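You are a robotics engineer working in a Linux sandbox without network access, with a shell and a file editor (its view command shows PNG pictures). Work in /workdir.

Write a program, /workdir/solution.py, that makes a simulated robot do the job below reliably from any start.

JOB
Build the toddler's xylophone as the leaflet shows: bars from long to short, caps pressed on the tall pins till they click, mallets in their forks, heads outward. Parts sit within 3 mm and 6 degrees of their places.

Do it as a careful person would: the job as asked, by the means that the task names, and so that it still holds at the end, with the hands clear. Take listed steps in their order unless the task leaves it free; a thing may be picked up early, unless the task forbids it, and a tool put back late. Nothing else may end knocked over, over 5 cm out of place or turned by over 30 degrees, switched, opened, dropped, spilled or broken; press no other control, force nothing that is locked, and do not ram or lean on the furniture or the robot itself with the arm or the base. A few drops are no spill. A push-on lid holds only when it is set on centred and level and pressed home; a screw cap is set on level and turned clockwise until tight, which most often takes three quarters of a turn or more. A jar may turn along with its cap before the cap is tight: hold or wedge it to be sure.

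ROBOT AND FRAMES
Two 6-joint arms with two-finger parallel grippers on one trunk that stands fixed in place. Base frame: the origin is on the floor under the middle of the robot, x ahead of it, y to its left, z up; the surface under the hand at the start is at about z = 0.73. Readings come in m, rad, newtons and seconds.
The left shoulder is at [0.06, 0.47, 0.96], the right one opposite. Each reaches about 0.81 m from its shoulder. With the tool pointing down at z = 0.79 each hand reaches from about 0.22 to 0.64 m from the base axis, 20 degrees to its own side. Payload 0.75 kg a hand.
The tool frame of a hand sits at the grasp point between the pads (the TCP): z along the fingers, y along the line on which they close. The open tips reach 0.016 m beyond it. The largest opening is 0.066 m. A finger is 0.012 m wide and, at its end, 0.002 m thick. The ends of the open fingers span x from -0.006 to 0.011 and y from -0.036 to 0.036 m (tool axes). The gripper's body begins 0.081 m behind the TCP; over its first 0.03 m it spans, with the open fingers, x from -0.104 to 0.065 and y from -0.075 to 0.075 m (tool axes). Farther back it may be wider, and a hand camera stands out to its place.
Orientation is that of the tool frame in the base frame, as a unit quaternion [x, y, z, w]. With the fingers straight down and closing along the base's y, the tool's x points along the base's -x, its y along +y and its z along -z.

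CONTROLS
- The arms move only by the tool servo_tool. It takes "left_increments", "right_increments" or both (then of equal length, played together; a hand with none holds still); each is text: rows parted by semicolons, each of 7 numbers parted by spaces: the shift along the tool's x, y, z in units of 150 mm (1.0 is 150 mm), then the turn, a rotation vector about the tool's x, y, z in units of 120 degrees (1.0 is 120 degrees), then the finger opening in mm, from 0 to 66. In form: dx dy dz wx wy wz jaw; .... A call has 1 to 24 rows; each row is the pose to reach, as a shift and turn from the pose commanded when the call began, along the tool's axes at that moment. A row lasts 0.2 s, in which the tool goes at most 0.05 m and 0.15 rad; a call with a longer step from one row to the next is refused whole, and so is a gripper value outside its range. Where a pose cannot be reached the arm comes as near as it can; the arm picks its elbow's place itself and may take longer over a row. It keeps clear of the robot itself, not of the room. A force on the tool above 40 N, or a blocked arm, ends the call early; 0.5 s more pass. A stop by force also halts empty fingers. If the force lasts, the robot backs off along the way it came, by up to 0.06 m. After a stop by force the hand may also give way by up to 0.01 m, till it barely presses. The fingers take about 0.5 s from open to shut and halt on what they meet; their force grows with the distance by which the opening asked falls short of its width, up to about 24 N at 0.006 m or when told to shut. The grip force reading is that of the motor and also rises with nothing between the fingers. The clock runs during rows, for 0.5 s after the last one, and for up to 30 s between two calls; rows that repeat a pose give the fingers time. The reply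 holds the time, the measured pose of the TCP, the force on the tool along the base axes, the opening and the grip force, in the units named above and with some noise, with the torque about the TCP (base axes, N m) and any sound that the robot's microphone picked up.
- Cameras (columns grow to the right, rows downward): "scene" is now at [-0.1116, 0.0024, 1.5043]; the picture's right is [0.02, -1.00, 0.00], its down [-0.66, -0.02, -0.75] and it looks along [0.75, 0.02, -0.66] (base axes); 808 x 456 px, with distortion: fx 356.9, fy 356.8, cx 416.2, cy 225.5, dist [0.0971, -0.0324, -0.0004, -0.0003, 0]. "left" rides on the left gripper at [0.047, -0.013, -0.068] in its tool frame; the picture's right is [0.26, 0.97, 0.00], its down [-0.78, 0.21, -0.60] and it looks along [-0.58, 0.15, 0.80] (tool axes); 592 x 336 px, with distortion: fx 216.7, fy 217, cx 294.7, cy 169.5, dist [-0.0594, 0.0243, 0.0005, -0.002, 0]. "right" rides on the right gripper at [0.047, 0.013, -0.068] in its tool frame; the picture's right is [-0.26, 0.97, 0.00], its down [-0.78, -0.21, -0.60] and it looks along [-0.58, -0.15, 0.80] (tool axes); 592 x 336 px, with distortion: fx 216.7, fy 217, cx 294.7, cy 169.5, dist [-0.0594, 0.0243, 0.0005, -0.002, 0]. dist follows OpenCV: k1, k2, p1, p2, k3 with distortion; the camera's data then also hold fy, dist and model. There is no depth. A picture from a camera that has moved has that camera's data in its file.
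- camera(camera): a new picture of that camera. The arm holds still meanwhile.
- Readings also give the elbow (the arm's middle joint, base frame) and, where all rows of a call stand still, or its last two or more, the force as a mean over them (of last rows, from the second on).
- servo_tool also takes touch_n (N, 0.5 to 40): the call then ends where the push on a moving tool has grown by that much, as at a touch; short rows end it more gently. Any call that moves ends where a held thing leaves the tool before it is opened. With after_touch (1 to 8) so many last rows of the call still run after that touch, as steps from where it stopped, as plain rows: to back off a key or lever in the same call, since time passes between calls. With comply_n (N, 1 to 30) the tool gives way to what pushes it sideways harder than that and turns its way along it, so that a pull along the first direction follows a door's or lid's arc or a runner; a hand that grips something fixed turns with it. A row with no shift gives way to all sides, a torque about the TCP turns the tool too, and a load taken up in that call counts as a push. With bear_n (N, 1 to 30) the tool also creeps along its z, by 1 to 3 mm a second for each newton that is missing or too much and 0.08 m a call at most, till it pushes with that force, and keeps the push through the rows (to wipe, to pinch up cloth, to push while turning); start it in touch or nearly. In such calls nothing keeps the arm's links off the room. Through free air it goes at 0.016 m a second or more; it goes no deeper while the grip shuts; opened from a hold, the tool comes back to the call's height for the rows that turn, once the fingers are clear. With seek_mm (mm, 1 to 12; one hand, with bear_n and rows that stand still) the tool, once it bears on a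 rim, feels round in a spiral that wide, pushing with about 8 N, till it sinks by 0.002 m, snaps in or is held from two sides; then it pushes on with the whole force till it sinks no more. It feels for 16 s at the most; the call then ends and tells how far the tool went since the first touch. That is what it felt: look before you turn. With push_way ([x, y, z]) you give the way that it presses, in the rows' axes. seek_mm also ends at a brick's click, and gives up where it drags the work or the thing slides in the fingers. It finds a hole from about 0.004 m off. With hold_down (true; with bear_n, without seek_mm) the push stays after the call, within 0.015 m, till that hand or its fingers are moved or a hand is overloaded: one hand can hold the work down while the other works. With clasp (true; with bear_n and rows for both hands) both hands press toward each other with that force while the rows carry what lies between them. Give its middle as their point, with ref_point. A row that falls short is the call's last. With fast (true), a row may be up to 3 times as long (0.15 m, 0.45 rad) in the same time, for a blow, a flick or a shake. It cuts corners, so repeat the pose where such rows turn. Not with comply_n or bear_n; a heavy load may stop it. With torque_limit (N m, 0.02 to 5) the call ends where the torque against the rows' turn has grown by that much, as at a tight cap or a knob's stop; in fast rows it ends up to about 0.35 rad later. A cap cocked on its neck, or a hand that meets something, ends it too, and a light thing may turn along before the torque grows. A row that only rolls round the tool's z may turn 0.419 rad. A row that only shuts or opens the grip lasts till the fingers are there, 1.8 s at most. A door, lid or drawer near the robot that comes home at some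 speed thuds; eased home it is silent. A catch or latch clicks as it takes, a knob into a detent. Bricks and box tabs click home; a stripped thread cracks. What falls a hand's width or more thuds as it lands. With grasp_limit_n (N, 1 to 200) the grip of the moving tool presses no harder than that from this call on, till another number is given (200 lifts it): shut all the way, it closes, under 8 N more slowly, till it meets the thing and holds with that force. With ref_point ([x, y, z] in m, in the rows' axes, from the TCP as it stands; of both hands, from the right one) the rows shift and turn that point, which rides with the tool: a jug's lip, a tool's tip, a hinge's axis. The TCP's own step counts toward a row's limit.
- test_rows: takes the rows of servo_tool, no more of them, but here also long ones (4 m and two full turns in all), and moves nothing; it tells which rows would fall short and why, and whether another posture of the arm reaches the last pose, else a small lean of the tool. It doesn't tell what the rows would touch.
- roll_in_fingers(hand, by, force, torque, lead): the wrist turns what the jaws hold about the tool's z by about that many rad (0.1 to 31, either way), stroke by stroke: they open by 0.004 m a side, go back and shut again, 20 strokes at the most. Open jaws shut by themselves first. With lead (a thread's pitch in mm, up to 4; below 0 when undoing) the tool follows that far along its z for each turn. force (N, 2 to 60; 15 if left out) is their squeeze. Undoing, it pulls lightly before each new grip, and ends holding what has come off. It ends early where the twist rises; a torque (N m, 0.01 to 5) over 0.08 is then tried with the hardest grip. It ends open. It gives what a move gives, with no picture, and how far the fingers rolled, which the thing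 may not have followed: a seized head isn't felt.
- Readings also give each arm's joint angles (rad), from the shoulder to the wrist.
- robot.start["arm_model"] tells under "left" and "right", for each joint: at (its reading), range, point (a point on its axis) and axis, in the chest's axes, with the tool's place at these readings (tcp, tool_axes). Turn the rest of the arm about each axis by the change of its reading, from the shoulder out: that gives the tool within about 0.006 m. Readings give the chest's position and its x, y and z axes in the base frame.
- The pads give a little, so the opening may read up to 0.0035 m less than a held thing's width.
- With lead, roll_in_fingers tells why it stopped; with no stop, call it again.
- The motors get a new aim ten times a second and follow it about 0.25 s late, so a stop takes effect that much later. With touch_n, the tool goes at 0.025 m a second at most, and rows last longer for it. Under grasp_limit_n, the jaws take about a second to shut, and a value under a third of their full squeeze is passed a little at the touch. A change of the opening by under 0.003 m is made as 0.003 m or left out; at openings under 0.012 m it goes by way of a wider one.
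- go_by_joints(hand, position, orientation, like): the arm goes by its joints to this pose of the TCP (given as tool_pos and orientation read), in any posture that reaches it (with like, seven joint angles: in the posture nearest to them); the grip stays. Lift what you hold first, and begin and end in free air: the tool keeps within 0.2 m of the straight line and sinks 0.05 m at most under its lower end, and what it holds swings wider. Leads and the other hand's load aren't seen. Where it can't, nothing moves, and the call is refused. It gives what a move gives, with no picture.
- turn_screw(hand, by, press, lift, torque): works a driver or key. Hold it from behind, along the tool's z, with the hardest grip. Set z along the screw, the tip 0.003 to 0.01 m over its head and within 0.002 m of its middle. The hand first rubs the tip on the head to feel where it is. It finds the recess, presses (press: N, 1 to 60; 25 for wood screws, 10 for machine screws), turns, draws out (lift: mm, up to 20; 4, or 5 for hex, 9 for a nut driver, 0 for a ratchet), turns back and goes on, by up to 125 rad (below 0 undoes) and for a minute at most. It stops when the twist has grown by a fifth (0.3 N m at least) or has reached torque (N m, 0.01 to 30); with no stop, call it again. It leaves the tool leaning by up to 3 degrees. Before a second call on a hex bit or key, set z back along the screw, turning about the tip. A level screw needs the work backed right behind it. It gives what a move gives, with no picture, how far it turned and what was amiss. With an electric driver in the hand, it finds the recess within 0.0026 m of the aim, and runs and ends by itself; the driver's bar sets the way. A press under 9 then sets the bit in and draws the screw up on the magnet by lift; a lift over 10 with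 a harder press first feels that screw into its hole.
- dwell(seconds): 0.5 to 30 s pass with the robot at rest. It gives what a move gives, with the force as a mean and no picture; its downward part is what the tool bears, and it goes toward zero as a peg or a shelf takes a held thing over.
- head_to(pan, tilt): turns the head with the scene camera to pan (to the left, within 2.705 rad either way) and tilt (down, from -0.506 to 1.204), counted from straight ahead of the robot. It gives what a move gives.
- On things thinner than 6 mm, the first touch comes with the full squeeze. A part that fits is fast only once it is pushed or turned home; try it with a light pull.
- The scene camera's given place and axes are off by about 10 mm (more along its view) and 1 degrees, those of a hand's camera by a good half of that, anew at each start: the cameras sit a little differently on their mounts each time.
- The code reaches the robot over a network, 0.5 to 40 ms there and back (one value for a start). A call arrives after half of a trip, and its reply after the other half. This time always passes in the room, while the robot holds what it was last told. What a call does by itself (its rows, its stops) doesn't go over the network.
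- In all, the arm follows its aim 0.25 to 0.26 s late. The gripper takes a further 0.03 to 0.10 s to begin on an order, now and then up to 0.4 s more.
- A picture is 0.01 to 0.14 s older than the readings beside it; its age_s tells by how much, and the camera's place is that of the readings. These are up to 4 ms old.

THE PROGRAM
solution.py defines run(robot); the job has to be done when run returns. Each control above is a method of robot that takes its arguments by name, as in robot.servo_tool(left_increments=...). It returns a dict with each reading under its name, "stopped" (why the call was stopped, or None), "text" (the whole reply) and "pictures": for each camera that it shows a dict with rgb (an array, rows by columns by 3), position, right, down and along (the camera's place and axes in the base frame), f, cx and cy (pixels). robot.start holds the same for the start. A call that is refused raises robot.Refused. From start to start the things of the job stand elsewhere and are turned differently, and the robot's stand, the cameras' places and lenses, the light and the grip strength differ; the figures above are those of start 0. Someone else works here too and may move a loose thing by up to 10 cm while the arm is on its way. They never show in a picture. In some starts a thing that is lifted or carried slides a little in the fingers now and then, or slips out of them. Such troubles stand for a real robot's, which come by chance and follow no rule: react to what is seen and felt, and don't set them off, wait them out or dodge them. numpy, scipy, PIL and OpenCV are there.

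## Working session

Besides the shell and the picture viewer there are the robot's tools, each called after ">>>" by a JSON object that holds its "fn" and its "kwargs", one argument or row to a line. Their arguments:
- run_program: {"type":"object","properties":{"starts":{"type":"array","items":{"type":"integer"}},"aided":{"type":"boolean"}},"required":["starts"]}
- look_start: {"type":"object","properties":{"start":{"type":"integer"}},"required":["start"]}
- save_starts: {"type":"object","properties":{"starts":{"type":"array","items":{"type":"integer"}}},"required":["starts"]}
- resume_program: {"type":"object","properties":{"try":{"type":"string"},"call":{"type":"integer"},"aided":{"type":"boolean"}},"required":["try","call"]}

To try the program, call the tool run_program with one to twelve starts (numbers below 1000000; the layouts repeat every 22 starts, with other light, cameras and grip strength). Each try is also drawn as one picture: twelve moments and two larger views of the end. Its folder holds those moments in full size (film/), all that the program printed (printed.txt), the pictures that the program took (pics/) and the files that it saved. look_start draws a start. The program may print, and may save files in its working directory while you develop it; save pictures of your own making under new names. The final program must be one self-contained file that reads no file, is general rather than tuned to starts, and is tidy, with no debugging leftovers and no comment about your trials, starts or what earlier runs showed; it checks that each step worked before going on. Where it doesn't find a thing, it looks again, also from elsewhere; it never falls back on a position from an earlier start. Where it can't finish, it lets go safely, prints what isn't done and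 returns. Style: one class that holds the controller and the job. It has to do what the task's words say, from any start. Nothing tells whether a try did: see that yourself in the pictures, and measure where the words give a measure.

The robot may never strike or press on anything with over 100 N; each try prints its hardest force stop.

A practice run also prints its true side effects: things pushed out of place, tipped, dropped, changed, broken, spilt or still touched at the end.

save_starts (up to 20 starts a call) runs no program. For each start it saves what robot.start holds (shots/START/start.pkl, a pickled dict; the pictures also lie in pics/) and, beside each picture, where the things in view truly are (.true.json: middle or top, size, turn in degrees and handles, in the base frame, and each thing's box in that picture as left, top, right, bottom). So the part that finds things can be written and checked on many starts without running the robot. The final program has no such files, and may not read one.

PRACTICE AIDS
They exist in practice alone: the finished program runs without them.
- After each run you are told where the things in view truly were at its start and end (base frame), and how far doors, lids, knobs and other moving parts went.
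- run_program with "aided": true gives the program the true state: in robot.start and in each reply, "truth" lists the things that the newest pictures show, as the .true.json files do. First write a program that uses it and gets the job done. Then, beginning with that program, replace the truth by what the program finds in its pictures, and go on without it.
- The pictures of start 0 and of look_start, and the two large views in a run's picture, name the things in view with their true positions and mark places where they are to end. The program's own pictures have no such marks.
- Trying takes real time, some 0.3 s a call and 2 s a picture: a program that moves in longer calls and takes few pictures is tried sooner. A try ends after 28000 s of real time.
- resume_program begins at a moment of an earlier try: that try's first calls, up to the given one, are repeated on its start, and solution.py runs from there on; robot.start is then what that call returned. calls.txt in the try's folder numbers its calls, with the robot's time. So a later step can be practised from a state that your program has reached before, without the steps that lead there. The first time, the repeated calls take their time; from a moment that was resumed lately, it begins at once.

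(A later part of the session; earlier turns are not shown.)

```bash
cd /workdir; cat src/h_run.py; cat src/e_survey.py
```

```text
    # ------------------------------------------------------------ the job

    def loose_for(self, place):
        return [part for part in self.parts
                if part.kind == place.kind and part.index in (None, place.index) and part.seat is None]

    def part_for(self, place):
        """The part to go on with. Like parts are dealt out to their places from left to right."""
        like = self.loose_for(place)
        self.search(lambda: any(part.T is not None for part in like))
        known = sorted((part for part in like if part.T is not None), key=lambda part: -part.T[1, 3])
        if not known:
            raise Setback(f"{place.name} can't be found")
        rank = sum(other.kind == place.kind and not other.part and other.seat[1, 3] > place.seat[1, 3]
                   for other in self.places)
        order = [(part.snags > 4, part is not place.meant, not self.on_frame(part.T[:3, 3]), abs(k - rank))
                 for k, part in enumerate(known)]
        place.meant = known[order.index(min(order))]
        return place.meant

    def capped(self, bar):
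        return any(place.kind == "cap" and place.index == bar.index and place.part for place in self.places)

    def buried(self, cap, place):
        """Tells whether a cap is gone from sight, or lies on the plate where the fingers don't get at it."""
        if cap.T is None or not self.on_frame(cap.T[:3, 3]) or cap.T[2, 3] > BAR_SEAT + 5 * MM:
            return cap.T is None
        route = self.way_from(cap, place)[0]
        return not route or route.cost > AWKWARD

    def take_off(self, part, place):
        """Takes a loose part off the frame and sets it on the table."""
        def step(hand):
            if hand:
                return self.deliver(hand, place, aside=True)
            self.search(lambda: part.T is not None, self.last_seen)
            if part.T is None:
                raise Setback(f"the {part.name} can't be found")
            self.pick(part, place)

        self.persist(place.name, step, lambda: part.T is not None and not self.on_frame(part.T[:3, 3]), 10)

    def dig_out(self, cap, place, spot):
        """Lifts off uncapped bars, the nearest first, till a fallen cap can be taken out. Then puts them back."""
        bars = self.places[:len(BAR_NAMES)]
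        while self.buried(cap, place):
            y, span = (spot[1], 1.0) if cap.T is None else (cap.T[1, 3], 0.07)
            gaps = [abs(self.where(bar.part)[1, 3] - y) if bar.done and not self.capped(bar) else np.inf
                    for bar in bars]
            if min(gaps) > span:
                break
            bar = bars[np.argmin(gaps)]
            part, there = bar.part, self.where(bar.part)
            part.T, part.seat, bar.part, bar.done = there, None, None, False
            self.take_off(part, bar)
            self.search(lambda: cap.T is not None, there[:3, 3], all_over=False)
        if cap.T is not None and self.on_frame(cap.T[:3, 3]):
            self.take_off(cap, place)
        for bar in bars:
            if not bar.done:
                self.fill(bar)

    def track_down(self, place):
        """Finds the part that was last lost from sight, and digs it out if it is a cap among the bars."""
        like, spot, self.last_seen = self.loose_for(place), self.last_seen, None
        self.search(lambda: all(part.T is not None for part in like), spot)
        for part in like:
            if part.kind == "cap" and part.snags <= 4 and self.buried(part, place):
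                part.snags += 3
                self.dig_out(part, place, spot)

    def look_closer(self, place):
        """Verifies a place from right above it."""
        hand, T = self.overlook(self.where(place.part)[:3, 3], np.random.uniform(-0.8, 0.8), 0.12)
        self.make_room(hand)
        self.jaw[hand] = 66 * MM
        view = self.look_from(hand, T)
        if not self.sight_frame(view):
            view = self.find_frame(hand)
        return self.verify(view, place)

    def mend(self, place):
        """Takes a second look at a part that doesn't seem to be home, and presses it home or counts it as loose."""
        part, seen = place.part, self.look_closer(place)
        if place.done or (part.kind == "bar" and self.capped(place)):
            return
        if part.kind == "cap" and seen is not None and length((seen - self.where(part))[:2, 3]) < 2.5 * MM:
            return self.press_home(place)
        self.last_seen = self.where(part)[:3, 3]
        part.T, part.seat, place.part = seen, None, None

    def recover(self):
        """Gets the hands off what they may touch, and sees what they still hold."""
        for hand in HANDS:
            self.mishaps.append(self.tool(hand))
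            with suppress(Setback):
                if self.held[hand]:
                    self.held[hand].failures += 1
                    self.check_grip(hand)
                if self.tool(hand)[2, 3] < 0.14:
                    self.rise(hand, 0.03)

    def empty_hands(self):
        """Puts down what the hands hold."""
        for hand in HANDS:
            for _ in range(3):
                if self.held[hand]:
                    self.held[hand].failures = PATIENCE
                    try:
                        self.put_aside(hand, self.any_rest(hand))
                    except Setback:
                        self.recover()
            if self.held[hand]:
                with suppress(Setback):
                    self.let_go(hand)

    def persist(self, name, step, finished, most=30):
        """Takes steps till the work is finished. Each starts from what the last left, told which hand is full."""
        self.mishaps = []
        for _ in range(most):
            try:
                step(next((hand for hand in HANDS if self.held[hand]), None))
            except (Setback, ValueError) as setback:
                print(f"{name}: {setback}")
                self.recover()
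            if finished():
                return
        self.empty_hands()

    def fill(self, place):
        def step(hand):
            if hand:
                self.deliver(hand, place)
            elif place.part:
                self.mend(place)
            elif self.last_seen is not None:
                self.track_down(place)
            else:
                self.pick(self.part_for(place), place)

        self.persist(place.name, step, lambda: place.done or not self.ready(place))

    def ready(self, place):
        return place.kind != "cap" or self.places[place.index].done

    def review(self):
        """Looks the xylophone over, each half with the nearer hand's camera, and closer at what seems amiss."""
        for hand in HANDS:
            self.jaw[hand] = 66 * MM
            view = self.find_frame(hand)
            done = [place for place in self.places if place.done and SIDE[hand] * place.seat[1, 3] > 0]
            for place in done:
                self.verify(view, place)
            for place in done:
                if not place.done:
                    self.look_closer(place)

    def build(self):
        self.persist("the survey", lambda hand: self.survey(), self.known, 3)
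        if not self.known():
            raise Setback("the things can't be found")
        due = []
        for kind in ("bar", "cap", "mallet"):
            due += [place for place in self.places if place.kind == kind]
            for _ in range(3):
                for place in due:
                    if not place.done and self.ready(place):
                        self.fill(place)
                with suppress(Setback):
                    self.review()
                if all(place.done for place in due):
                    break

    def run(self):
        try:
            self.build()
        except (Setback, ValueError) as setback:
            print(f"Giving up: {setback}")
        finally:
            self.empty_hands()
            for hand in HANDS:
                with suppress(Setback):
                    self.park(hand)
        undone = [place.name for place in self.places if not place.done]
        print("Not done: " + ", ".join(undone) if undone else "The xylophone is built.")


def run(robot):
    XylophoneBuilder(robot).run()

    # ------------------------------------------------------------ surveying

    def calibrate(self):
        """Measures the cameras' mounts and colours, the arms' offsets and the frame. Returns the views taken."""
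        views = []
        self.park("right")
        for hand in HANDS:
            own = [self.look_from(hand, lookout(hand, spot)) for spot in FRAME_LOOKOUTS + SIDE_LOOKOUTS]
            self.find_mount(own[:3])
            views += own
        first_doubt = self.doubt.copy()
        for hand in HANDS:
            own, sighted = [view for view in views if view.hand == hand], []
            for view in own:
                self.cover_fingers(view)
                if self.sight_frame(view, search=not sighted, least=0.75):
                    sighted.append(view)
            if not sighted:
                raise Setback(f"the {hand} camera doesn't find the frame")
            plate = apply(self.frame(), grid(np.arange(-50, -25, 5) * MM, np.arange(-170, 171, 10) * MM, [PLATE_TOP]))
            colours = [colour_at(view, plate) for view in sighted]
            gain = np.float32(WOOD / np.median([colour for colour in colours if colour is not None], 0))
            self.balance[hand] = self.balance[hand] * gain
            for view in own:
                view.image *= gain
        self.doubt = first_doubt
        for view in views + views[:2]:
            self.sight_frame(view, least=0.7)
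        return views

    def find_frame(self, hand):
        """Looks for the frame from above, and from elsewhere if need be. Returns the view that shows it."""
        self.make_room(hand)
        for spot in FRAME_LOOKOUTS[:1] + ((0, 20, 0.42, 0.05, 0.22), (-20, 40, 0.55, 0.2, 0.22)):
            view = self.look_from(hand, lookout(hand, spot))
            if self.sight_frame(view, search=True, least=0.65):
                return view
        raise Setback("the frame can't be found")

    def map_mat(self, spots, colours):
        dark = colours.any(-1) & (colours[..., 2] > 0.75 * colours[..., 0]) & (colours[..., 0] < 0.6 * WOOD[0])
        labels, _ = ndimage.label(ndimage.binary_closing(dark, iterations=8))
        largest = labels == np.argmax(np.bincount(labels.ravel())[1:]) + 1
        self.mat = box_round(spots[ndimage.binary_opening(dark & largest, np.ones((8, 8)))], TABLE, 0)
        self.mat.half[:2] += MAT_BORDER
        self.furniture = [TRUNK_PLATE, leaflet_box(self.mat)]

    def map_clutter(self, spots, colours):
        """Puts boxes round what else lies on the table beside the mat and before it."""
        on_mat, saturation = apply(inv(self.mat.T), spots), colouring(colours)[2]
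        bare = colours.any(-1) & ((abs(on_mat[..., 1]) > self.mat.half[1]) | (on_mat[..., 0] < -self.mat.half[0]))
        for b in self.part_boxes():
            bare &= (abs(apply(inv(b.T), spots)) > b.half + 0.012)[..., :2].any(-1)
        odd = bare & (abs(saturation - np.median(saturation[bare])) > 0.17)
        odd = ndimage.binary_opening(ndimage.binary_closing(odd, iterations=2), np.ones((10, 10)))
        labels, count = ndimage.label(odd)
        for label in range(1, count + 1):
            low = box_round(spots[labels == label], TABLE, 0.03)
            self.furniture += [low, box(low.T, np.maximum(low.half + [-0.02, -0.02, 0.04], 0.01))]

    def missing(self):
        return [part for part in self.parts if self.where(part) is None and part.in_hand is None]

    def blockers(self, but=None):
        return moved(self.frame(), frame_boxes()) + self.part_boxes(but) + moved(shift(z=-2 * MM), [self.mat])

    def taken(self, part, T, eye):
        """Tells whether what is seen at T from the eye is another part, which is known."""
        spots = [self.where(other)[:3, 3] for other in self.known(part) if other.name == part.name]
        return any(length(np.cross(spot - eye, unit(T[:3, 3] - eye))) < 11 * MM for spot in spots)

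    def ways_to_lie(self, part, T, eye):
        """The poses in which a loose part may rest that is seen about at T from the eye."""
        spot = T[:3, 3]
        inside = self.mat.half[:2] - abs(apply(inv(self.mat.T), spot)[:2])
        side = inside.argmin()
        outward = self.mat.T[:3, side] * np.sign(apply(inv(self.mat.T), spot)[side])
        level = flat(0, 0, 0, heading(T)) @ part.rests[0]
        lying = list(part.rests[[0, *range(1, 25, 2)]]) if part.kind == "cap" else [level]
        if part.kind == "mallet":
            lying.append(flat(0, 0, FORK_SEAT, heading(T)))
        floors = {self.floor(spot + k * 12 * MM * outward) for k in (-1, 1)}
        ways = [shift(z=floor) @ way for way in lying for floor in floors]
        extent = abs(outward @ level[:3, :3]) @ part.boxes[0].half
        if part.kind == "bar" and -extent < inside[side] < 8 * MM:
            over = max(-inside[side], 0)
            tipping = about(np.cross(EZ, outward), np.arcsin(-TABLE / (over + extent)))
            ways.append(pose(tipping, np.zeros(3)) @ shift(*over * outward) @ level)

        def sighted(way):
            return pose(way[:3, :3], eye + (spot - eye) * (way[2, 3] - eye[2]) / (spot[2] - eye[2]))

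        ways = [sighted(way) for way in ways]
        for bar in self.known() if part.kind == "cap" else ():
            if bar.kind == "bar":
                there, half = self.where(bar), bar.boxes[0].half
                on_top = [sighted(shift(z=there[2, 3] + half[2]) @ way) for way in lying]
                ways += [way for way in on_top if (abs((inv(there) @ way)[:3, 3]) < half + 3 * MM)[:2].all()]
        return ways

    def tumbled(self, view, part, T):
        """Poses for a part that is seen about at T, and may have fallen any way and onto anything."""
        eye, level, boxes = view.T[:3, 3], about(EZ, heading(T)), self.floor_boxes() + self.obstacles(part)
        height, pitch = grid(np.arange(-4, 70, 3.5) * MM, np.arange(-27, 28, 4.5) * DEG).T
        spots = eye + np.outer((height - eye[2]) / (T[2, 3] - eye[2]), T[:3, 3] - eye)
        _, beside, above = (eye - T[:3, 3]) @ level
        axes = level @ about(EZ, np.arcsin(np.clip(-np.tan(pitch) * beside / above, -1, 1))) @ about(EY, pitch)
        steps = np.linspace(-1, 1, 7) * (7.5 if part.kind == "bar" else 4) * MM
        moves = grid(1.5 * steps, steps, (-3 * DEG, 0, 3 * DEG))
        for way in part.tumbles:
            poses = pose(axes @ way, spots)
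            poses = poses[abs(clearances(corners_of(part.boxes), poses, boxes, 5 * MM) + MM) < 3.5 * MM][:, None]
            around = pose(about(EZ, moves[:, 2]) @ poses[..., :3, :3], poses[..., :3, 3] + moves * [1, 1, 0] @ level.T)
            if around.size:
                yield best_placements([view], part.outline, around.reshape(-1, 4, 4), blur=1.3)[0]

    def measure(self, view, part, guess, boxes, reaches=(3, 2, 1.5, 1.5), fallen=False):
        """Fits a loose part that is seen about at the guess. Returns None unless its shape and colour agree."""
        eye = view.T[:3, 3]
        solid = moved(self.frame(), plate_boxes() + rail_boxes()
                      + [b for place in self.places if place.done for b in moved(place.part.seat, place.part.boxes)])

        def gap(fit, boxes):
            return clearances(corners_of(part.boxes), fit.T[None], boxes)[0]

        def fitted(T, tilt=None):
            rise = 1.2 if part.kind == "cap" and not tilt else 2.5
            tilt = tilt or (0.3 if part.kind == "cap" or abs(T[2, 2]) > 0.9998 else 2.5)
            covariance = spread_in(T, (8, 8, rise), (tilt, tilt, 10))
            fit = fit_outline([view], part.outline, T, covariance, reaches, boxes=boxes)
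            fit.merit, fit.eye = fit.share * min(1, fit.count / 40) ** 0.5 - 0.008 * fit.strain, eye
            if gap(fit, solid) < -8 * MM:
                fit.merit = 0
            return fit

        if self.taken(part, guess, eye):
            return None
        fit = first = fitted(guess)
        if fallen or (first.share > 0.35 and (first.merit < 0.96 or part.kind == "bar")):
            fit = max([first] + [fitted(T) for T in self.ways_to_lie(part, first.T, eye)],
                      key=lambda fit: fit.merit + 0.02 * (fit is first))
        if fallen and fit.merit < 0.85:
            bearing = self.floor_boxes() + self.obstacles(part)
            others = [other for other in (fitted(T, 6) for T in self.tumbled(view, part, guess))
                      if other.merit > max(0.72, fit.merit + 0.1) and abs(gap(other, bearing)) < 7 * MM]
            fit = max(others, key=lambda fit: fit.merit * fit.count, default=fit)
        if fit.merit < 0.55 or fit.count < (18 if part.kind == "cap" else 30):
            return None
        if self.taken(part, fit.T, eye) or not looks_like(view, part, fit.T):
            return None
        if part.kind == "cap":
            other = fitted(fit.T @ UPSIDE_DOWN)
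            if cap_upset(view, fit.T) or (hole_shown(view, fit.T) is None and other.merit > fit.merit + 0.02):
                fit = other
            nearest = min(self.ways_to_lie(part, fit.T, eye),
                          key=lambda T: length((abs(T[2, 2]) - abs(fit.T[2, 2]), T[2, 3] - fit.T[2, 3])))
            if abs(nearest[2, 3] - fit.T[2, 3]) < 3.5 * MM:
                fit.T[:3, 3] = nearest[:3, 3]
        fit.quality = fit.merit ** 3 * fit.count / (0.3 + length(fit.T[:3, 3] - eye))
        return fit

    def find_parts(self, views, fallen=False):
        """Looks in the views for the parts that are missing."""
        def vacant(part, T, eye):
            others = [other for other in self.known() if {part.kind, other.kind} != {"cap", "bar"}]
            on_leaflet = shadowed(T[None, :3, 3], eye, [leaflet_box(self.mat)])[0]
            return (0.1 < T[0, 3] < 0.85 and abs(T[1, 3]) < 0.66 and not on_leaflet
                    and all(length((self.where(other) - T)[:3, 3]) > 0.01 for other in others))

        for name in dict.fromkeys(part.name for part in self.missing()):
            wanted = [part for part in self.missing() if part.name == name]
            boxes = self.blockers()
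            fits = [self.measure(view, wanted[0], T, boxes, fallen=fallen) for view in views
                    for T in guesses_for(view, wanted[0], self.floor) if vacant(wanted[0], T, view.T[:3, 3])]
            for fit in sorted(filter(None, fits), key=lambda fit: -fit.quality):
                plain = fit.share > 0.72 or not self.on_frame(fit.T[:3, 3])
                new = wanted and vacant(wanted[-1], fit.T, fit.eye) and not self.taken(wanted[-1], fit.T, fit.eye)
                if new and plain:
                    self.note("found", wanted[-1], fit)
                    wanted.pop().T = fit.T

    def overlook(self, spot, shifted, height=0.17):
        """A hand and a pose from which its camera sees a spot from above."""
        hand = "left" if spot[1] > 0 else "right"
        azimuth, tilt, back = grid(np.arange(-165, 166, 15) * DEG, np.arange(25, 56, 5) * DEG, (0.03, 0.07, 0.11)).T
        ways = leaning(azimuth, tilt)
        poses = pose(ways, np.r_[spot[:2], height] - back[:, None] * unit(ways[:, :, 2] * [1, 1, 0]))
        room = np.minimum(leeway(self.joints_for(hand, poses)), 0.1)
        room -= clearances(np.concatenate([finger_pieces(66 * MM), body_pieces(hand)]), poses, self.furniture) < 0.02
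        return hand, poses[np.argmax(room - 0.02 * abs(azimuth - shifted) - 0.05 * abs(tilt - 35 * DEG) - 0.2 * back)]

    def search(self, found, near=None, all_over=True):
        """Looks for missing parts, round a spot and then all over, till `found` says that it will do."""
        steps = (0, 0), (-0.07, 0.06), (0.03, -0.08), (-0.09, -0.06), (0.04, 0.09)
        spots = [] if near is None else list(near[:2] + steps)
        for side in (1, -1) if all_over else ():
            spots += list(grid((0.38, 0.62), side * np.array([0.08, 0.27, 0.46])) + np.random.uniform(-0.04, 0.04, 2))
        if spots and not found():
            self.find_parts([self.find_frame("left" if spots[0][1] > 0 else "right")], fallen=True)
        for spot in spots:
            if found():
                break
            hand, T = self.overlook(spot, np.random.uniform(-0.8, 0.8))
            self.make_room(hand)
            self.jaw[hand] = 66 * MM
            view = self.look_from(hand, T)
            self.sight_frame(view, least=0.7)
            self.find_parts([view], fallen=True)

    def survey(self):
        views = self.calibrate()
        xs, ys = np.arange(0.26, 0.86, 4 * MM), np.arange(-0.76, 0.76, 4 * MM)
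        spots = grid(xs, ys, [0]).reshape(len(xs), len(ys), 3)
        colours = top_view(views, spots)
        self.map_mat(spots, colours)
        self.find_parts(views)
        self.map_clutter(spots, colours)
        self.search(lambda: not self.missing())
        for part in self.parts:
            if part.kind == "mallet" and part.T is not None and part.T[2, 3] > FORK_SEAT - 4 * MM:
                stand = flat(*part.T[:2, 3], 0, heading(part.T) + np.pi / 2)
                for y in FORK_Y:
                    self.furniture += moved(stand, fork_boxes(0, HEAD_Y - y, 0))
```

```bash
cd /workdir; cat src/f_plan.py; awk '$1>=500' runs/041_start154/o.txt | grep -v '  frame\|held d\|lined' | cut -c1-175 | tail -100
```

```text
    # ------------------------------------------------------------ planning

    def pose_costs(self, hand, tools):
        """What these poses of the tool cost: more as joints near their ends, and where things went wrong before."""
        tilt = np.arcsin(np.minimum(length(tools[:, :2, 2]), 1))
        costs = 2 * lack(leeway(self.joints_for(hand, tools)), 0.25)
        costs += 0.5 * (tools[:, 2, 0] < 0) + (tilt / DEG - 30) ** 2 / 2000
        for T in self.mishaps:
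            apart = (length((tools - T)[:, :2, 3]) / 0.04) ** 2 + ((tools - T)[:, :3, :3] ** 2).sum((1, 2)) / 0.2
            costs += np.exp(-apart)
        return costs

    def hold_costs(self, hand, part, T, tools, boxes):
        """What these poses of the tool cost for holding the part at T: more as the hand nears the boxes, if any."""
        costs = self.pose_costs(hand, tools)
        if boxes:
            widths = width_in(part, inv(T) @ tools)
            for width in np.unique(widths):
                chosen = np.isfinite(costs) & (widths == width)
                gaps = clearances(finger_pieces(width + JAW_SPARE), tools[chosen], boxes, 4 * MM)
                costs[chosen] += 2 * lack(gaps - MM, 3 * MM)
            chosen = np.isfinite(costs)
            costs[chosen] += 2 * lack(clearances(body_pieces(hand), tools[chosen], boxes, 15 * MM), 15 * MM)
        return costs

    def holds(self, hand, part, T, grips, final=False, boxes=None):
        """For each grip, the least cost of holding the part at T, and the tool's pose for it."""
        turned = T @ part.symmetries
        upward = np.einsum("si,gij->sgj", turned[:, 2, :3], grips[:, :3, :3])
        usable = (upward[..., 2] < -0.5) & (abs(upward[..., 1]) < {"bar": 0.7, "cap": 0.15, "mallet": 1}[part.kind])
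        if final and part.kind != "mallet":
            usable &= (upward[..., 0] > 0.25) & (abs(apply(grips, [PAD])[:, 0, 0]) < BAR_BALANCE)
        costs, (symmetry, grip) = np.full(usable.shape, np.inf), np.nonzero(usable)
        if usable.any():
            costs[usable] = self.hold_costs(hand, part, T, turned[symmetry] @ grips[grip], boxes)
        return costs.min(0), turned[costs.argmin(0)] @ grips

    def takes(self, hand, part, T):
        """For each grip, the least cost of taking the part that lies at T, and the tool's pose for it.

        A bar that lies across at the end of the arm's reach is taken askew: the closing fingers turn it.
        """
        boxes = self.surroundings(part)
        costs, tools = self.holds(hand, part, T, part.grips, boxes=boxes)
        if part.kind == "bar" and T[2, 2] > 0.9 and (costs + part.costs).min() > 2:
            for symmetry, skew in product(part.symmetries, np.arange(-42, 43, 6) * DEG):
                turned = askew(T @ symmetry @ part.grips, skew)
                more = self.hold_costs(hand, part, T, turned, boxes) + 1.5 + (skew / (15 * DEG)) ** 2
                more[width_in(part, part.grips) < BAR_WIDTH] = np.inf
                chosen = np.isfinite(more)
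                ends = shift(z=3 * MM) @ turned[chosen] @ inv(part.grips[chosen])
                more[chosen] += 3 * (clearances(corners_of(part.boxes), ends, boxes + [self.mat], MM) < 0)
                tools, costs = np.where((more < costs)[:, None, None], turned, tools), np.minimum(more, costs)
        return costs + part.costs, tools

    def resting_poses(self, part):
        """Where and how the part can be put down for a while: level, and well clear of other things."""
        spots = grid((0.28, 0.31, 0.34, 0.42, 0.5), (0, 0.06, -0.06, 0.12, -0.12, 0.26, -0.26, 0.34, -0.34))
        poses = np.concatenate([shift(*spot, self.floor(spot)) @ part.rests for spot in spots])
        pieces = corners_of(part.boxes)
        poses = poses[clearances(pieces, poses, self.obstacles(part), 0.03) > 0.025]
        on_mat = abs(apply(inv(self.mat.T) @ poses, pieces.reshape(-1, 3))[..., :2]) - self.mat.half[:2]
        return poses[(on_mat < -0.012).all((1, 2)) | (on_mat > 0.015).all(1).any(1)]

    def route(self, part, place, starts, reluctance=0):
        """The cheapest way to the place from these holds, straight or by a rest on the table.

        The starts give grips and their costs for each hand; the reluctance adds to the cost of going straight.
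        The result has the hand, the grip's number, the part's pose at the end of this leg, and whether
        that is its place. It is None if there is no way.
        """
        boxes, goal = self.surroundings(part), self.frame() @ place.seat
        at_first = boxes if part.in_hand is None else self.surroundings(part, 8 * MM)

        def legs(T, final, boxes, extra=0):
            for hand, (grips, costs) in starts.items():
                which = cheapest_few(costs, len(costs) if final else 200)
                if len(which):
                    more, tools = self.holds(hand, part, T, grips[which], final, boxes)
                    best = (costs[which] + more).argmin()
                    yield SimpleNamespace(cost=costs[which[best]] + more[best] + extra, hand=hand, grip=which[best],
                                          T=tools[best] @ inv(grips[which[best]]), final=final)

        def onward(T, boxes):
            if part.kind == "bar":
                T = flat(*T[:2, 3], self.floor(T[:2, 3]), heading(T)) @ part.rests[0]
            chosen = [(hand, cheapest_few(costs, 200), costs) for hand, costs in ends.items()]
            return 1 + min((self.holds(hand, part, T, part.grips[which], boxes=boxes)[0] + costs[which]).min(initial=20)
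                           for hand, which, costs in chosen)

        least = min(costs.min() for _, costs in starts.values())
        routes = list(legs(goal, True, at_first, reluctance))
        if routes and min(route.cost for route in routes) > least + 2:
            ends = {hand: self.holds(hand, part, goal, part.grips, True, boxes)[0] + part.costs for hand in HANDS}
            rests = self.resting_poses(part)
            rough = np.array([min(route.cost for route in legs(T, False, None, onward(T, None))) for T in rests])
            for k in cheapest_few(rough, 40):
                if rough[k] > min(route.cost for route in routes) - 0.7:
                    break
                routes += legs(rests[k], False, at_first, onward(rests[k], boxes))
        return min((route for route in routes if np.isfinite(route.cost)), key=lambda route: route.cost, default=None)

    def any_rest(self, hand):
        """A pose in which the held part meets a free spot of the table, however it sits in the fingers."""
        part, boxes = self.held[hand], self.obstacles()
        spots = np.unique(self.resting_poses(part)[:, :2, 3].round(2), axis=0)
        ways = pose(leaning(*grid(np.arange(-90, 91, 30) * DEG, np.arange(0, 51, 10) * DEG).T), np.zeros(3))
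        own = corners_of(moved(part.in_hand, part.boxes))
        pieces = np.concatenate([own, finger_pieces(part.width)])
        ways[:, :3, 3] = -np.c_[(ways @ part.in_hand)[:, :2, 3], apply(ways, pieces.reshape(-1, 3))[..., 2].min(1)]
        tools = np.array([shift(*spot, self.floor(spot)) @ way for spot in spots for way in ways]).reshape(-1, 4, 4)
        costs = (self.pose_costs(hand, tools) + 100 * apply(tools, own.reshape(-1, 3))[..., 2].max(1)
                 + 2 * lack(clearances(np.concatenate([pieces, body_pieces(hand)]), tools, boxes), 0.04))
        if not np.isfinite(costs).any():
            raise Setback("there is no free spot on the table")
        return tools[costs.argmin()] @ part.in_hand

    def pushes(self, part):
        """The ways to move a loose part with the shut fingertips: the spot that they touch, their way and run-ups.

        They can push at a long side or a round end or, without a run-up, drag a bar by a hole, which doesn't turn it.
        """
        corners = corners_of(moved(part.T, part.boxes))[-1]
        body = box_round(corners, 0, 2 * corners[:, 2].max() - 16 * MM)
        all_round = about(EZ, heading(self.mat.T) + np.arange(0, 360, 30) * DEG)[:, :, 0]
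        on_edge = part.kind == "bar" and part.T[2, 2] < 0.7
        sides = [] if part.kind == "cap" else [body.half[:2].argmin()] if on_edge else (0, 1)
        for axis, side, far in product(sides, (1, -1), (0.02, 0.035, 0.05)):
            inward, across = -side * body.T[:3, axis], body.half[1 - axis] * body.T[:3, 1 - axis]
            for share in (0, 0.45, -0.45, 0.85, -0.85) if length(across) > 0.02 else (0,):
                yield body.T[:3, 3] - body.half[axis] * inward + share * across, far * inward, (0.01, 0.016, 0.026)
        if part.kind != "bar":
            radius = HEAD_RADIUS if part.kind == "mallet" else CAP_RADIUS
            for inward, far in product(all_round, (0.02, 0.035)):
                spot = part.T[:3, 3] + (radius - 5 * MM) * EZ - radius * inward
                yield spot, far * inward, (0.005, 0.01, 0.016, 0.026)
        if part.kind == "bar" and part.T[2, 2] > 0.98:
            for hole, way, far in product(apply(part.T, -part.marks), all_round, (0.03, 0.06, 0.11, 0.2)):
                yield hole, far * way, (0,)

    def pushed_to(self, part, spot, way, turning, boxes):
        """Where a push leaves a loose part. None if it would meet one of the boxes or leave the table."""
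        pieces, bottom = corners_of(part.boxes), np.sort(corners_of(moved(part.T, part.boxes))[0, :, 2])[3]
        path = pushed(part.T, spot, way, 0.8 * part.boxes[-1].half[0] if turning else np.inf)
        path = np.array([flat(*T[:2, 3], bottom, heading(T)) for T in path]) @ part.rests[0]
        x, y = path[-1, :2, 3]
        if not (0.22 < x < 0.8 and abs(y) < 0.62) or clearances(pieces, path, boxes, MM).min() < -3 * MM:
            return None
        fall = pose(np.eye(3), np.outer(np.linspace(0, min(self.floor((x, y)) - bottom, 0), 12), EZ)) @ path[-1]
        gaps = clearances(pieces, fall, boxes, MM)
        return fall[np.cumprod(gaps > min(gaps[0], 0) - MM).sum() - 1]

    def push_costs(self, hand, tools, way, boxes):
        """What these first poses of the tool cost for a push along the way."""
        fingers, costs = finger_pieces(0), np.zeros(len(tools))
        for share in (0, 1, 0.5):
            chosen = np.isfinite(costs)
            if chosen.any():
                there = shift(*share * way) @ tools[chosen]
                costs[chosen] += (self.pose_costs(hand, there) / 2
                                  + lack(clearances(fingers, there, boxes, 4 * MM), 3 * MM)
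                                  + lack(clearances(body_pieces(hand), there, boxes, 15 * MM), 15 * MM))
        return costs

    def prospect(self, part, T):
        """The cost of taking a part if it lay at T. Where that is high, what counts is how much nearer it has come."""
        now, then = (min(length((there[:3, 3] - shoulder)[:2]) for shoulder in SHOULDER.values())
                     for there in (part.T, T))
        return min([self.takes(hand, part, T)[0].min() for hand in HANDS] + [max(4, AWKWARD + 100 * (then - now))])

    def best_push(self, part):
        """The push after which a part is best taken: cost, hand, the tool's first pose, its way, the part's end."""
        boxes, own, options = self.surroundings(part, 3 * MM), moved(part.T, part.boxes), []
        ways = leaning(*grid(np.arange(-165, 181, 15) * DEG, np.arange(5, 56, 10) * DEG).T)
        farthest = 0.036 if self.on_frame(part.T[:3, 3]) else np.inf
        for spot, way, run_ups in self.pushes(part):
            end = self.pushed_to(part, spot, way, any(run_ups), boxes) if length(way) < farthest else None
            if end is None:
                continue
            found = []
            for hand, run_up in product(HANDS, run_ups):
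                start, whole = spot - run_up * unit(way), way + run_up * unit(way)
                tools = pose(ways, np.r_[start[:2], max(self.floor(start), start[2])]) @ shift(*-TIP)
                costs = self.push_costs(hand, tools, whole, boxes) + 4 * length(whole)
                if run_up:
                    costs += 2 * lack(clearances(finger_pieces(0), tools, own) - 2 * MM, 3 * MM)
                found.append((costs.min(), hand, tools[costs.argmin()], whole, end))
            cost, *push = min(found, key=lambda option: option[0])
            if np.isfinite(cost):
                options.append((cost + self.prospect(part, end), *push))
        return min(options, key=lambda option: option[0], default=None)
501 932   check pink bar [310.1 -58.5  -3.2   0.2  -0.7 120. ] d [ 0.4 -0.3 -0.4] 0.95 131
503 934   gripped w 23.0 short 0.2 [ 0.4 -0.   0.1]
504 936 route pink bar right final cost 0.00 [ 541.9 -189.9   50.7] az 0 tilt 30 xz 0.50 lee 0.29
517 958   verify pink bar [0.8 0.7 0.3 0.8 1.1 0.6] 0.97 118
517 958 DONE the pink bar
517 958 REVIEW
520 962   verify red bar [0.1 0.8 1.  0.1 1.4 1.7] 0.85 111
520 962   verify yellow bar [0.3 0.9 0.3 0.3 0.2 0.9] 0.96 129
520 962   verify green bar [0.9 0.  0.3 0.9 0.1 0.6] 1.00 131
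523 967   verify teal bar [0.6 0.7 0.6 0.7 0.8 0.2] 0.93 125
523 967   verify blue bar [0.7 0.3 0.2 0.7 0.6 0.7] 0.87 99
523 967   verify purple bar [0.3 0.5 0.5 0.3 0.2 0.6] 0.99 87
523 967   verify pink bar [0.9 1.3 0.4 1.1 5.7 0.6] 0.65 42
526 974   verify pink bar [0.8 0.6 0.4 0.8 0.9 0.4] 1.00 121
526 974 undone []
526 974 route orange bar left rest [ 280.   120.     4.2   29.9  -51.8 -111. ] cost 1.79 [521.2 118.4  75.5] az 39 tilt 11 xz 0.19 lee 0.23
530 982   check orange bar None
530 982 SETBACK the orange bar isn't as it was
554 1031 found orange bar [522.7 118.3  63.7  89.2  20.9  28.3] 0.97 95
554 1031 route orange bar left rest [280.  120.    4.2  45.2 -26.1 -56. ] cost 1.50 [517.1 114.8  79.9] az 32 tilt 35 xz 0.57 lee 0.29
556 1037   check orange bar [512.6 115.6  67.1  86.7  24.1  27.5] d [-10.1  -2.8   3.3] 0.80 111
559 1041   check orange bar [514.  117.   67.2  85.5  23.9  27.8] d [1.4 1.5 0.1] 0.61 75
560 1041   check orange bar [510.4 116.   74.1  83.3  23.3  28.1] d [-2.1  0.4  7. ] 0.73 90
562 1043   check orange bar [511.  117.9  74.8  82.7  23.3  28.1] d [0.5 2.  0.7] 0.57 71
563 1043   check orange bar [516.8 122.9  79.6  81.2  22.7  28.6] d [6.4 6.9 5.5] 0.75 87
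563 1043 SETBACK the orange bar isn't as it was
564 1045 route orange bar left rest [280.  120.    4.2 -29.9 -51.8 111. ] cost 1.53 [517.9 126.2  97.9] az -127 tilt 19 xz 0.31 lee 0.22
566 1049   check orange bar None
566 1049 found orange bar [519.  117.8  59.8  88.7  24.6  27.4] 0.98 120
566 1049 SETBACK the orange bar isn't as it was
566 1049 route orange bar left rest [280.  120.    4.2 -29.9 -51.8 111. ] cost 2.20 [511.6 112.6  80.2] az 34 tilt 32 xz -0.53 lee 0.28
568 1053   check orange bar [532.8 124.3  65.5  88.5  28.9  23.7] d [13.8  6.6  5.7] 0.87 80
568 1053 SETBACK the orange bar isn't as it was
569 1055 route orange bar left rest [280.  120.    4.2  45.2 -26.1 -56. ] cost 2.23 [529.5 121.3  82.4] az 38 tilt 27 xz 0.46 lee 0.24
571 1059   check orange bar [516.7 117.7  66.5  86.9  26.7  24.5] d [-16.1  -6.6   1. ] 0.88 92
571 1059 SETBACK the orange bar isn't as it was
571 1059 route orange bar left rest [280.  120.    4.2 -29.9 -51.8 111. ] cost 2.30 [516.3 117.4  87. ] az -148 tilt 1 xz 0.03 lee 0.21
573 1063   check orange bar None
573 1063 SETBACK the orange bar isn't as it was
575 1068 found orange bar [532.3 127.6  66.4 -87.2  -5.4  45.5] 0.82 73
575 1068 route orange bar left rest [280.  260.    4.2 -45.2 -26.1  56. ] cost 3.90 [535.1 127.4  83.7] az 77 tilt 8 xz 0.09 lee 0.03
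577 1072   check orange bar None
577 1072 SETBACK the orange bar isn't as it was
580 1076 found orange bar [527.  123.6  67.   79.8  38.5  12.2] 0.88 76
580 1076 route orange bar left rest [ 310.   340.     4.2   29.9  -51.8 -111. ] cost 2.52 [530.7 126.7  86.1] az -135 tilt 8 xz -0.14 lee 0.14
582 1083   check orange bar None
582 1083 SETBACK the orange bar isn't as it was
588 1092 found orange bar [521.5 119.5  55.4  87.7  25.9  26.6] 0.98 102
588 1092 route orange bar left rest [280.  120.    4.2 -29.9 -51.8 111. ] cost 2.96 [516.5 116.   76.4] az 34 tilt 21 xz -0.35 lee 0.27
590 1098   check orange bar [526.7 122.   59.7  86.3  28.1  24.3] d [5.2 2.5 4.3] 0.81 66
593 1102   check orange bar [527.9 122.5  59.4  87.4  27.7  24.6] d [ 1.3  0.6 -0.2] 0.70 61
594 1102   check orange bar [529.6 122.7  63.3  87.7  31.8  22.1] d [3.  0.8 3.6] 0.65 70
596 1105   check orange bar [533.4 124.6  64.2  88.1  32.   22.2] d [3.8 1.8 0.9] 0.68 54
597 1105   check orange bar [531.7 122.7  67.6  89.6  34.1  20.8] d [ 2.1 -0.   4.3] 0.77 59
599 1107   check orange bar [533.7 122.7  69.2  89.9  33.9  21.2] d [2.  0.  1.7] 0.66 51
600 1107   check orange bar [534.4 122.6  71.6  91.1  35.9  19.8] d [ 2.7 -0.1  4.1] 0.74 58
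604 1112   gripped w 0.0 short -1.1 [4.3 0.  1.4]
606 1114 SETBACK the orange bar isn't in the grip
609 1120 found orange bar [528.5 124.9  63.4  79.3  38.3  12.4] 0.86 71
609 1120 route orange bar left rest [310.  340.    4.2  29.9  51.8 111. ] cost 3.17 [528.3 125.6  80.8] az 24 tilt 12 xz 0.21 lee 0.29
611 1124   check orange bar None
611 1124 SETBACK the orange bar isn't as it was
613 1126 found orange bar [529.1 125.2  63.9  78.8  39.1  11.5] 0.86 72
613 1126 route orange bar left rest [280.  120.    4.2  45.2 -26.1 -56. ] cost 3.80 [531.1 127.4  82.3] az -36 tilt 2 xz 0.01 lee 0.23
615 1130   check orange bar None
615 1130 SETBACK the orange bar isn't as it was
617 1132 found orange bar [527.4 123.9  69.8  78.8  40.   10.7] 0.83 71
617 1132 route orange bar left rest [310.  340.    4.2 -45.2 -26.1  56. ] cost 3.81 [530.4 126.6  90.6] az -137 tilt 10 xz 0.18 lee 0.13
619 1138   check orange bar None
619 1138 found orange bar [536.8 128.8  59.4  85.5  28.1  23.1] 1.00 44
619 1138 SETBACK the orange bar isn't as it was
620 1141 route orange bar left rest [280.  120.    4.2 -29.9 -51.8 111. ] cost 3.11 [530.8 125.2  80.6] az 31 tilt 26 xz -0.45 lee 0.29
622 1144   check orange bar [549.8 136.   66.   88.3  29.   23.8] d [13.   7.3  6.5] 0.76 70
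622 1144 SETBACK the orange bar isn't as it was
622 1144 route orange bar left rest [280.  120.    4.2  45.2 -26.1 -56. ] cost 2.66 [546.5 133.1  82.9] az 37 tilt 27 xz 0.46 lee 0.22
624 1148   check orange bar None
624 1148 SETBACK the orange bar isn't as it was
626 1150 found orange bar [528.6 125.   63.4  79.4  38.4  12.3] 0.87 73
626 1150 route orange bar left rest [310.  340.    4.2 -45.2 -26.1  56. ] cost 3.98 [530.9 127.4  84.4] az -132 tilt 8 xz 0.14 lee 0.15
628 1157   check orange bar None
628 1157 found orange bar [527.9 124.4  59.1 -84.5 -14.5  37.6] 0.94 102
628 1157 SETBACK the orange bar isn't as it was
628 1157 route orange bar left rest [ 280.   260.     4.2   29.9  -51.8 -111. ] cost 4.86 [526.5 120.6  81. ] az 53 tilt 18 xz -0.28 lee 0.15
630 1160   check orange bar None
630 1160 found orange bar [544.2 139.2  50.5 -79.5   1.   57.1] 0.78 104
630 1160 SETBACK the orange bar isn't as it was
632 1166   check orange bar None
632 1166 SETBACK the orange bar isn't as it was
640 1181 found orange bar [521.  119.4  55.8  87.4  25.9  26.6] 0.99 126
640 1181 FAILED the orange bar
642 1190 real 1415 s, in calls 1121 s
```

```bash
cd /workdir; ls runs/041_start154 runs/041_start154/d | head -120; cat dev/dev.py | head -150
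```

```text
runs/041_start154:
calls.txt
d
film
film.png
log.pkl
o.txt
pics
printed.txt
s
solution.py

runs/041_start154/d:
041_check.jpg
045_check.jpg
050_held.jpg
057_check.jpg
061_check.jpg
068_frame.jpg
068_held.jpg
073_frame.jpg
073_held.jpg
075_frame.jpg
075_held.jpg
079_frame.jpg
079_verify.jpg
081_check.jpg
084_check.jpg
092_frame.jpg
094_frame.jpg
096_frame.jpg
100_check.jpg
103_check.jpg
107_frame.jpg
109_frame.jpg
111_frame.jpg
113_frame.jpg
115_frame.jpg
117_frame.jpg
119_frame.jpg
125_frame.jpg
127_frame.jpg
129_frame.jpg
132_check.jpg
135_check.jpg
139_frame.jpg
142_check.jpg
145_check.jpg
149_frame.jpg
151_frame.jpg
153_frame.jpg
155_frame.jpg
157_frame.jpg
159_frame.jpg
161_frame.jpg
163_frame.jpg
167_frame.jpg
170_frame.jpg
174_check.jpg
178_check.jpg
179_check.jpg
181_check.jpg
182_check.jpg
184_check.jpg
185_check.jpg
189_frame.jpg
192_frame.jpg
195_frame.jpg
197_frame.jpg
199_frame.jpg
202_check.jpg
206_check.jpg
210_check.jpg
213_check.jpg
214_check.jpg
216_check.jpg
217_check.jpg
220_check.jpg
221_check.jpg
225_frame.jpg
227_frame.jpg
229_frame.jpg
231_frame.jpg
233_frame.jpg
236_check.jpg
239_check.jpg
240_check.jpg
242_check.jpg
243_check.jpg
247_frame.jpg
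250_frame.jpg
253_frame.jpg
256_check.jpg
260_frame.jpg
262_frame.jpg
264_frame.jpg
266_check.jpg
269_check.jpg
272_frame.jpg
274_frame.jpg
276_frame.jpg
278_check.jpg
281_check.jpg
289_frame.jpg
292_frame.jpg
294_frame.jpg
296_check.jpg
300_check.jpg
305_held.jpg
313_check.jpg
317_check.jpg
323_frame.jpg
323_held.jpg
329_frame.jpg
329_held.jpg
333_frame.jpg
333_held.jpg
335_frame.jpg
335_held.jpg
341_frame.jpg


import pickle, time, os, traceback, sys
_print=print
def print(*a,**k):
    if k or not os.path.exists("o.txt") or os.getcwd()=="/tmp": _print(*a,**k)
np.set_printoptions(linewidth=200,suppress=True,precision=1)
def show(T): x=to_twist(T); return np.r_[x[:3]*1000,np.degrees(x[3:])]
def pose_text(T):
    z=T[:3,2]; return '%s az %.0f tilt %.0f xz %.2f'%(T[:3,3]*1000,np.degrees(np.arctan2(z[1],z[0])),np.degrees(np.arccos(-z[2])),T[2,0])
def draw(v,outs,k=2,boxes=()):
    im=cv2.resize(np.uint8(np.clip(v.image[:,:,::-1],0,255)),None,fx=k,fy=k,interpolation=cv2.INTER_CUBIC)
    c,_=cv2.findContours(cv2.resize(v.free,None,fx=k,fy=k,interpolation=0),cv2.RETR_LIST,cv2.CHAIN_APPROX_NONE); cv2.drawContours(im,c,-1,(255,0,255),1)
    for o,T in outs:
        r,p,n=traced(v,o,T,boxes)
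        for u in p[in_sight(v,p)]: cv2.circle(im,tuple(np.int32(np.round(((u+.5)*k-.5)*16))),16,(0,255,0),-1,cv2.LINE_AA,4)
    return im
class Dev(XylophoneBuilder):
    def __init__(s,r):
        s.log=[]; s.out=open('o.txt','w'); s.n=0; s.t0=time.time(); os.makedirs('d',exist_ok=True); super().__init__(r)
    def say(s,*a): print(s.n,'%.0f'%s.reading['clock'],*a,file=s.out); s.out.flush()
    def call(s,c,**k):
        t=time.time(); r=super().call(c,**k); s.n+=1
        s.log.append((c,k,{a:b for a,b in r.items() if a!='pictures'},{h:s.command[h].copy() for h in HANDS},time.time()-t))
        if r.get('stopped') or 'out of reach' in r['text']: s.say('STOPPED',c,r['stopped'],[x for x in r['text'].split('\n') if 'reach' in x])
        for key in r:
            if not(key.startswith(('left','right','chest','head')) or key.startswith('stop') or key in('text','clock','pictures','taken','truth')): s.say('KEY',key,r[key])
        return r
    def look(s,h):
        v=super().look(h); v.n=s.n; v.truth=getattr(s,'truth',None); return v
    def pic(s,tag,v,outs,boxes=()):
        cv2.imwrite('d/%03d_%s.jpg'%(v.n,tag),draw(v,outs,2,boxes))
    def note(s,what,*a):
        if what=='frame':
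            v,f=a; s.say('  frame',v.n,'%.2f %d'%(f.share,f.count),s.state[30:]*[1e3,1e3,57.3],'corr',(apply(s.correction[v.hand],v.T[:3,3]-.1*EZ)-v.T[:3,3]+.1*EZ)*1000,'sd',np.sqrt(np.diag(f.covariance))[:3]*1000)
            if s.parts[0].seat is not None or any(s.held.values()): s.pic('frame',v,[(partial(frame_outline,[p.part for p in s.places if p.done]),s.frame())],s.blockers())
        elif what=='found': p,f=a; s.say('found',p.name,show(f.T),'%.2f %d'%(f.share,f.count))
        elif what=='route' and a[1] is None: s.say('no route')
        elif what=='route': p,r,T=a; s.say('route',p.name,r.hand,'final' if r.final else 'rest '+str(show(r.T)),'cost %.2f'%r.cost,pose_text(T),'lee %.2f'%leeway(s.joints_for(r.hand,T)))
        elif what=='check':
            v,p,f,b=a; s.say('  check',p.name,f and '%s d %s %.2f %d'%(show(f.T),(f.T-b)[:3,3]*1000,f.share,f.count)); s.pic('check',v,[(p.outline,f.T if f else b)])
        elif what=='gripped': h,p,short,off=a; s.say('  gripped w %.1f short %.1f'%(s.reading[h+'_grip_width']*1000,short*1000),off*1000)
        elif what=='held': v,p,f=a; s.say('  held d',(f.T-p.in_hand)[:3,3]*1000,np.degrees(Rotation.from_matrix(f.T[:3,:3]@p.in_hand[:3,:3].T).as_rotvec()),'%.2f %d'%(f.share,f.count)); s.pic('held',v,[(p.outline,f.T)])
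        elif what=='shove': p,h,T,w,e=a; s.say('SHOVE',p.name,h,show(p.T),pose_text(T),'way',w*1000,'end',show(e))
        elif what=='lined': s.say('  lined',(a[0]*1000).ravel(),'%.1f'%np.degrees(a[1]))
        elif what=='verify': v,p,f,m=a; s.say('  verify',p.name,(m*1000).ravel(),'%.2f %d'%(f.share,f.count)); s.pic('verify',v,[(p.outline,f.T)])
        else: s.say(what,*a)
    def snapshot(s,name):
        d={k:v for k,v in vars(s).items() if k not in('robot','out','log','reading','t0')}; K=('outline','grips','costs'); o=[[getattr(p,k) for k in K] for p in s.parts]
        for p in s.parts: p.outline=p.grips=p.costs=None
        os.makedirs('s',exist_ok=True); pickle.dump(d,open('s/%s_%d.pkl'%(name,s.n),'wb'))
        for p,f in zip(s.parts,o): p.outline,p.grips,p.costs=f
    def fill(s,place):
        s.snapshot('fill'); super().fill(place); s.say('DONE' if place.done else 'FAILED',place.name)
        s.fails=getattr(s,'fails',0)+(not place.done)
        if s.fails>=getattr(s,'most',2): raise ZeroDivisionError
    def recover(s):
        s.say('SETBACK',sys.exc_info()[1] if isinstance(sys.exc_info()[1],Setback) else 'EXC '+traceback.format_exc()); super().recover(); s.snapshot('setback')
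    def review(s): s.say('REVIEW'); super().review(); s.say('undone',[p.name for p in s.places if p.part and not p.done])
    def restore(s,path):
        s._restore(path); s.furniture[0]=TRUNK_PLATE
    def _restore(s,path):
        d=pickle.load(open(path,'rb')); fresh=s.parts; vars(s).update(d)
        for p,f in zip(s.parts,fresh):
            for k,v in vars(f).items():
                if k in('tumbles','outline','grips','costs','symmetries','rests','marks','boxes') or not hasattr(p,k): setattr(p,k,v)
        for p,f in zip(s.places,new_places()):
            for k,v in vars(f).items():
                if k=='seat' or not hasattr(p,k): setattr(p,k,v)
    def save(s): pickle.dump(s.log,open('log.pkl','wb')); s.say('real %.0f s, in calls %.0f s'%(time.time()-s.t0,sum(l[4] for l in s.log)))
```

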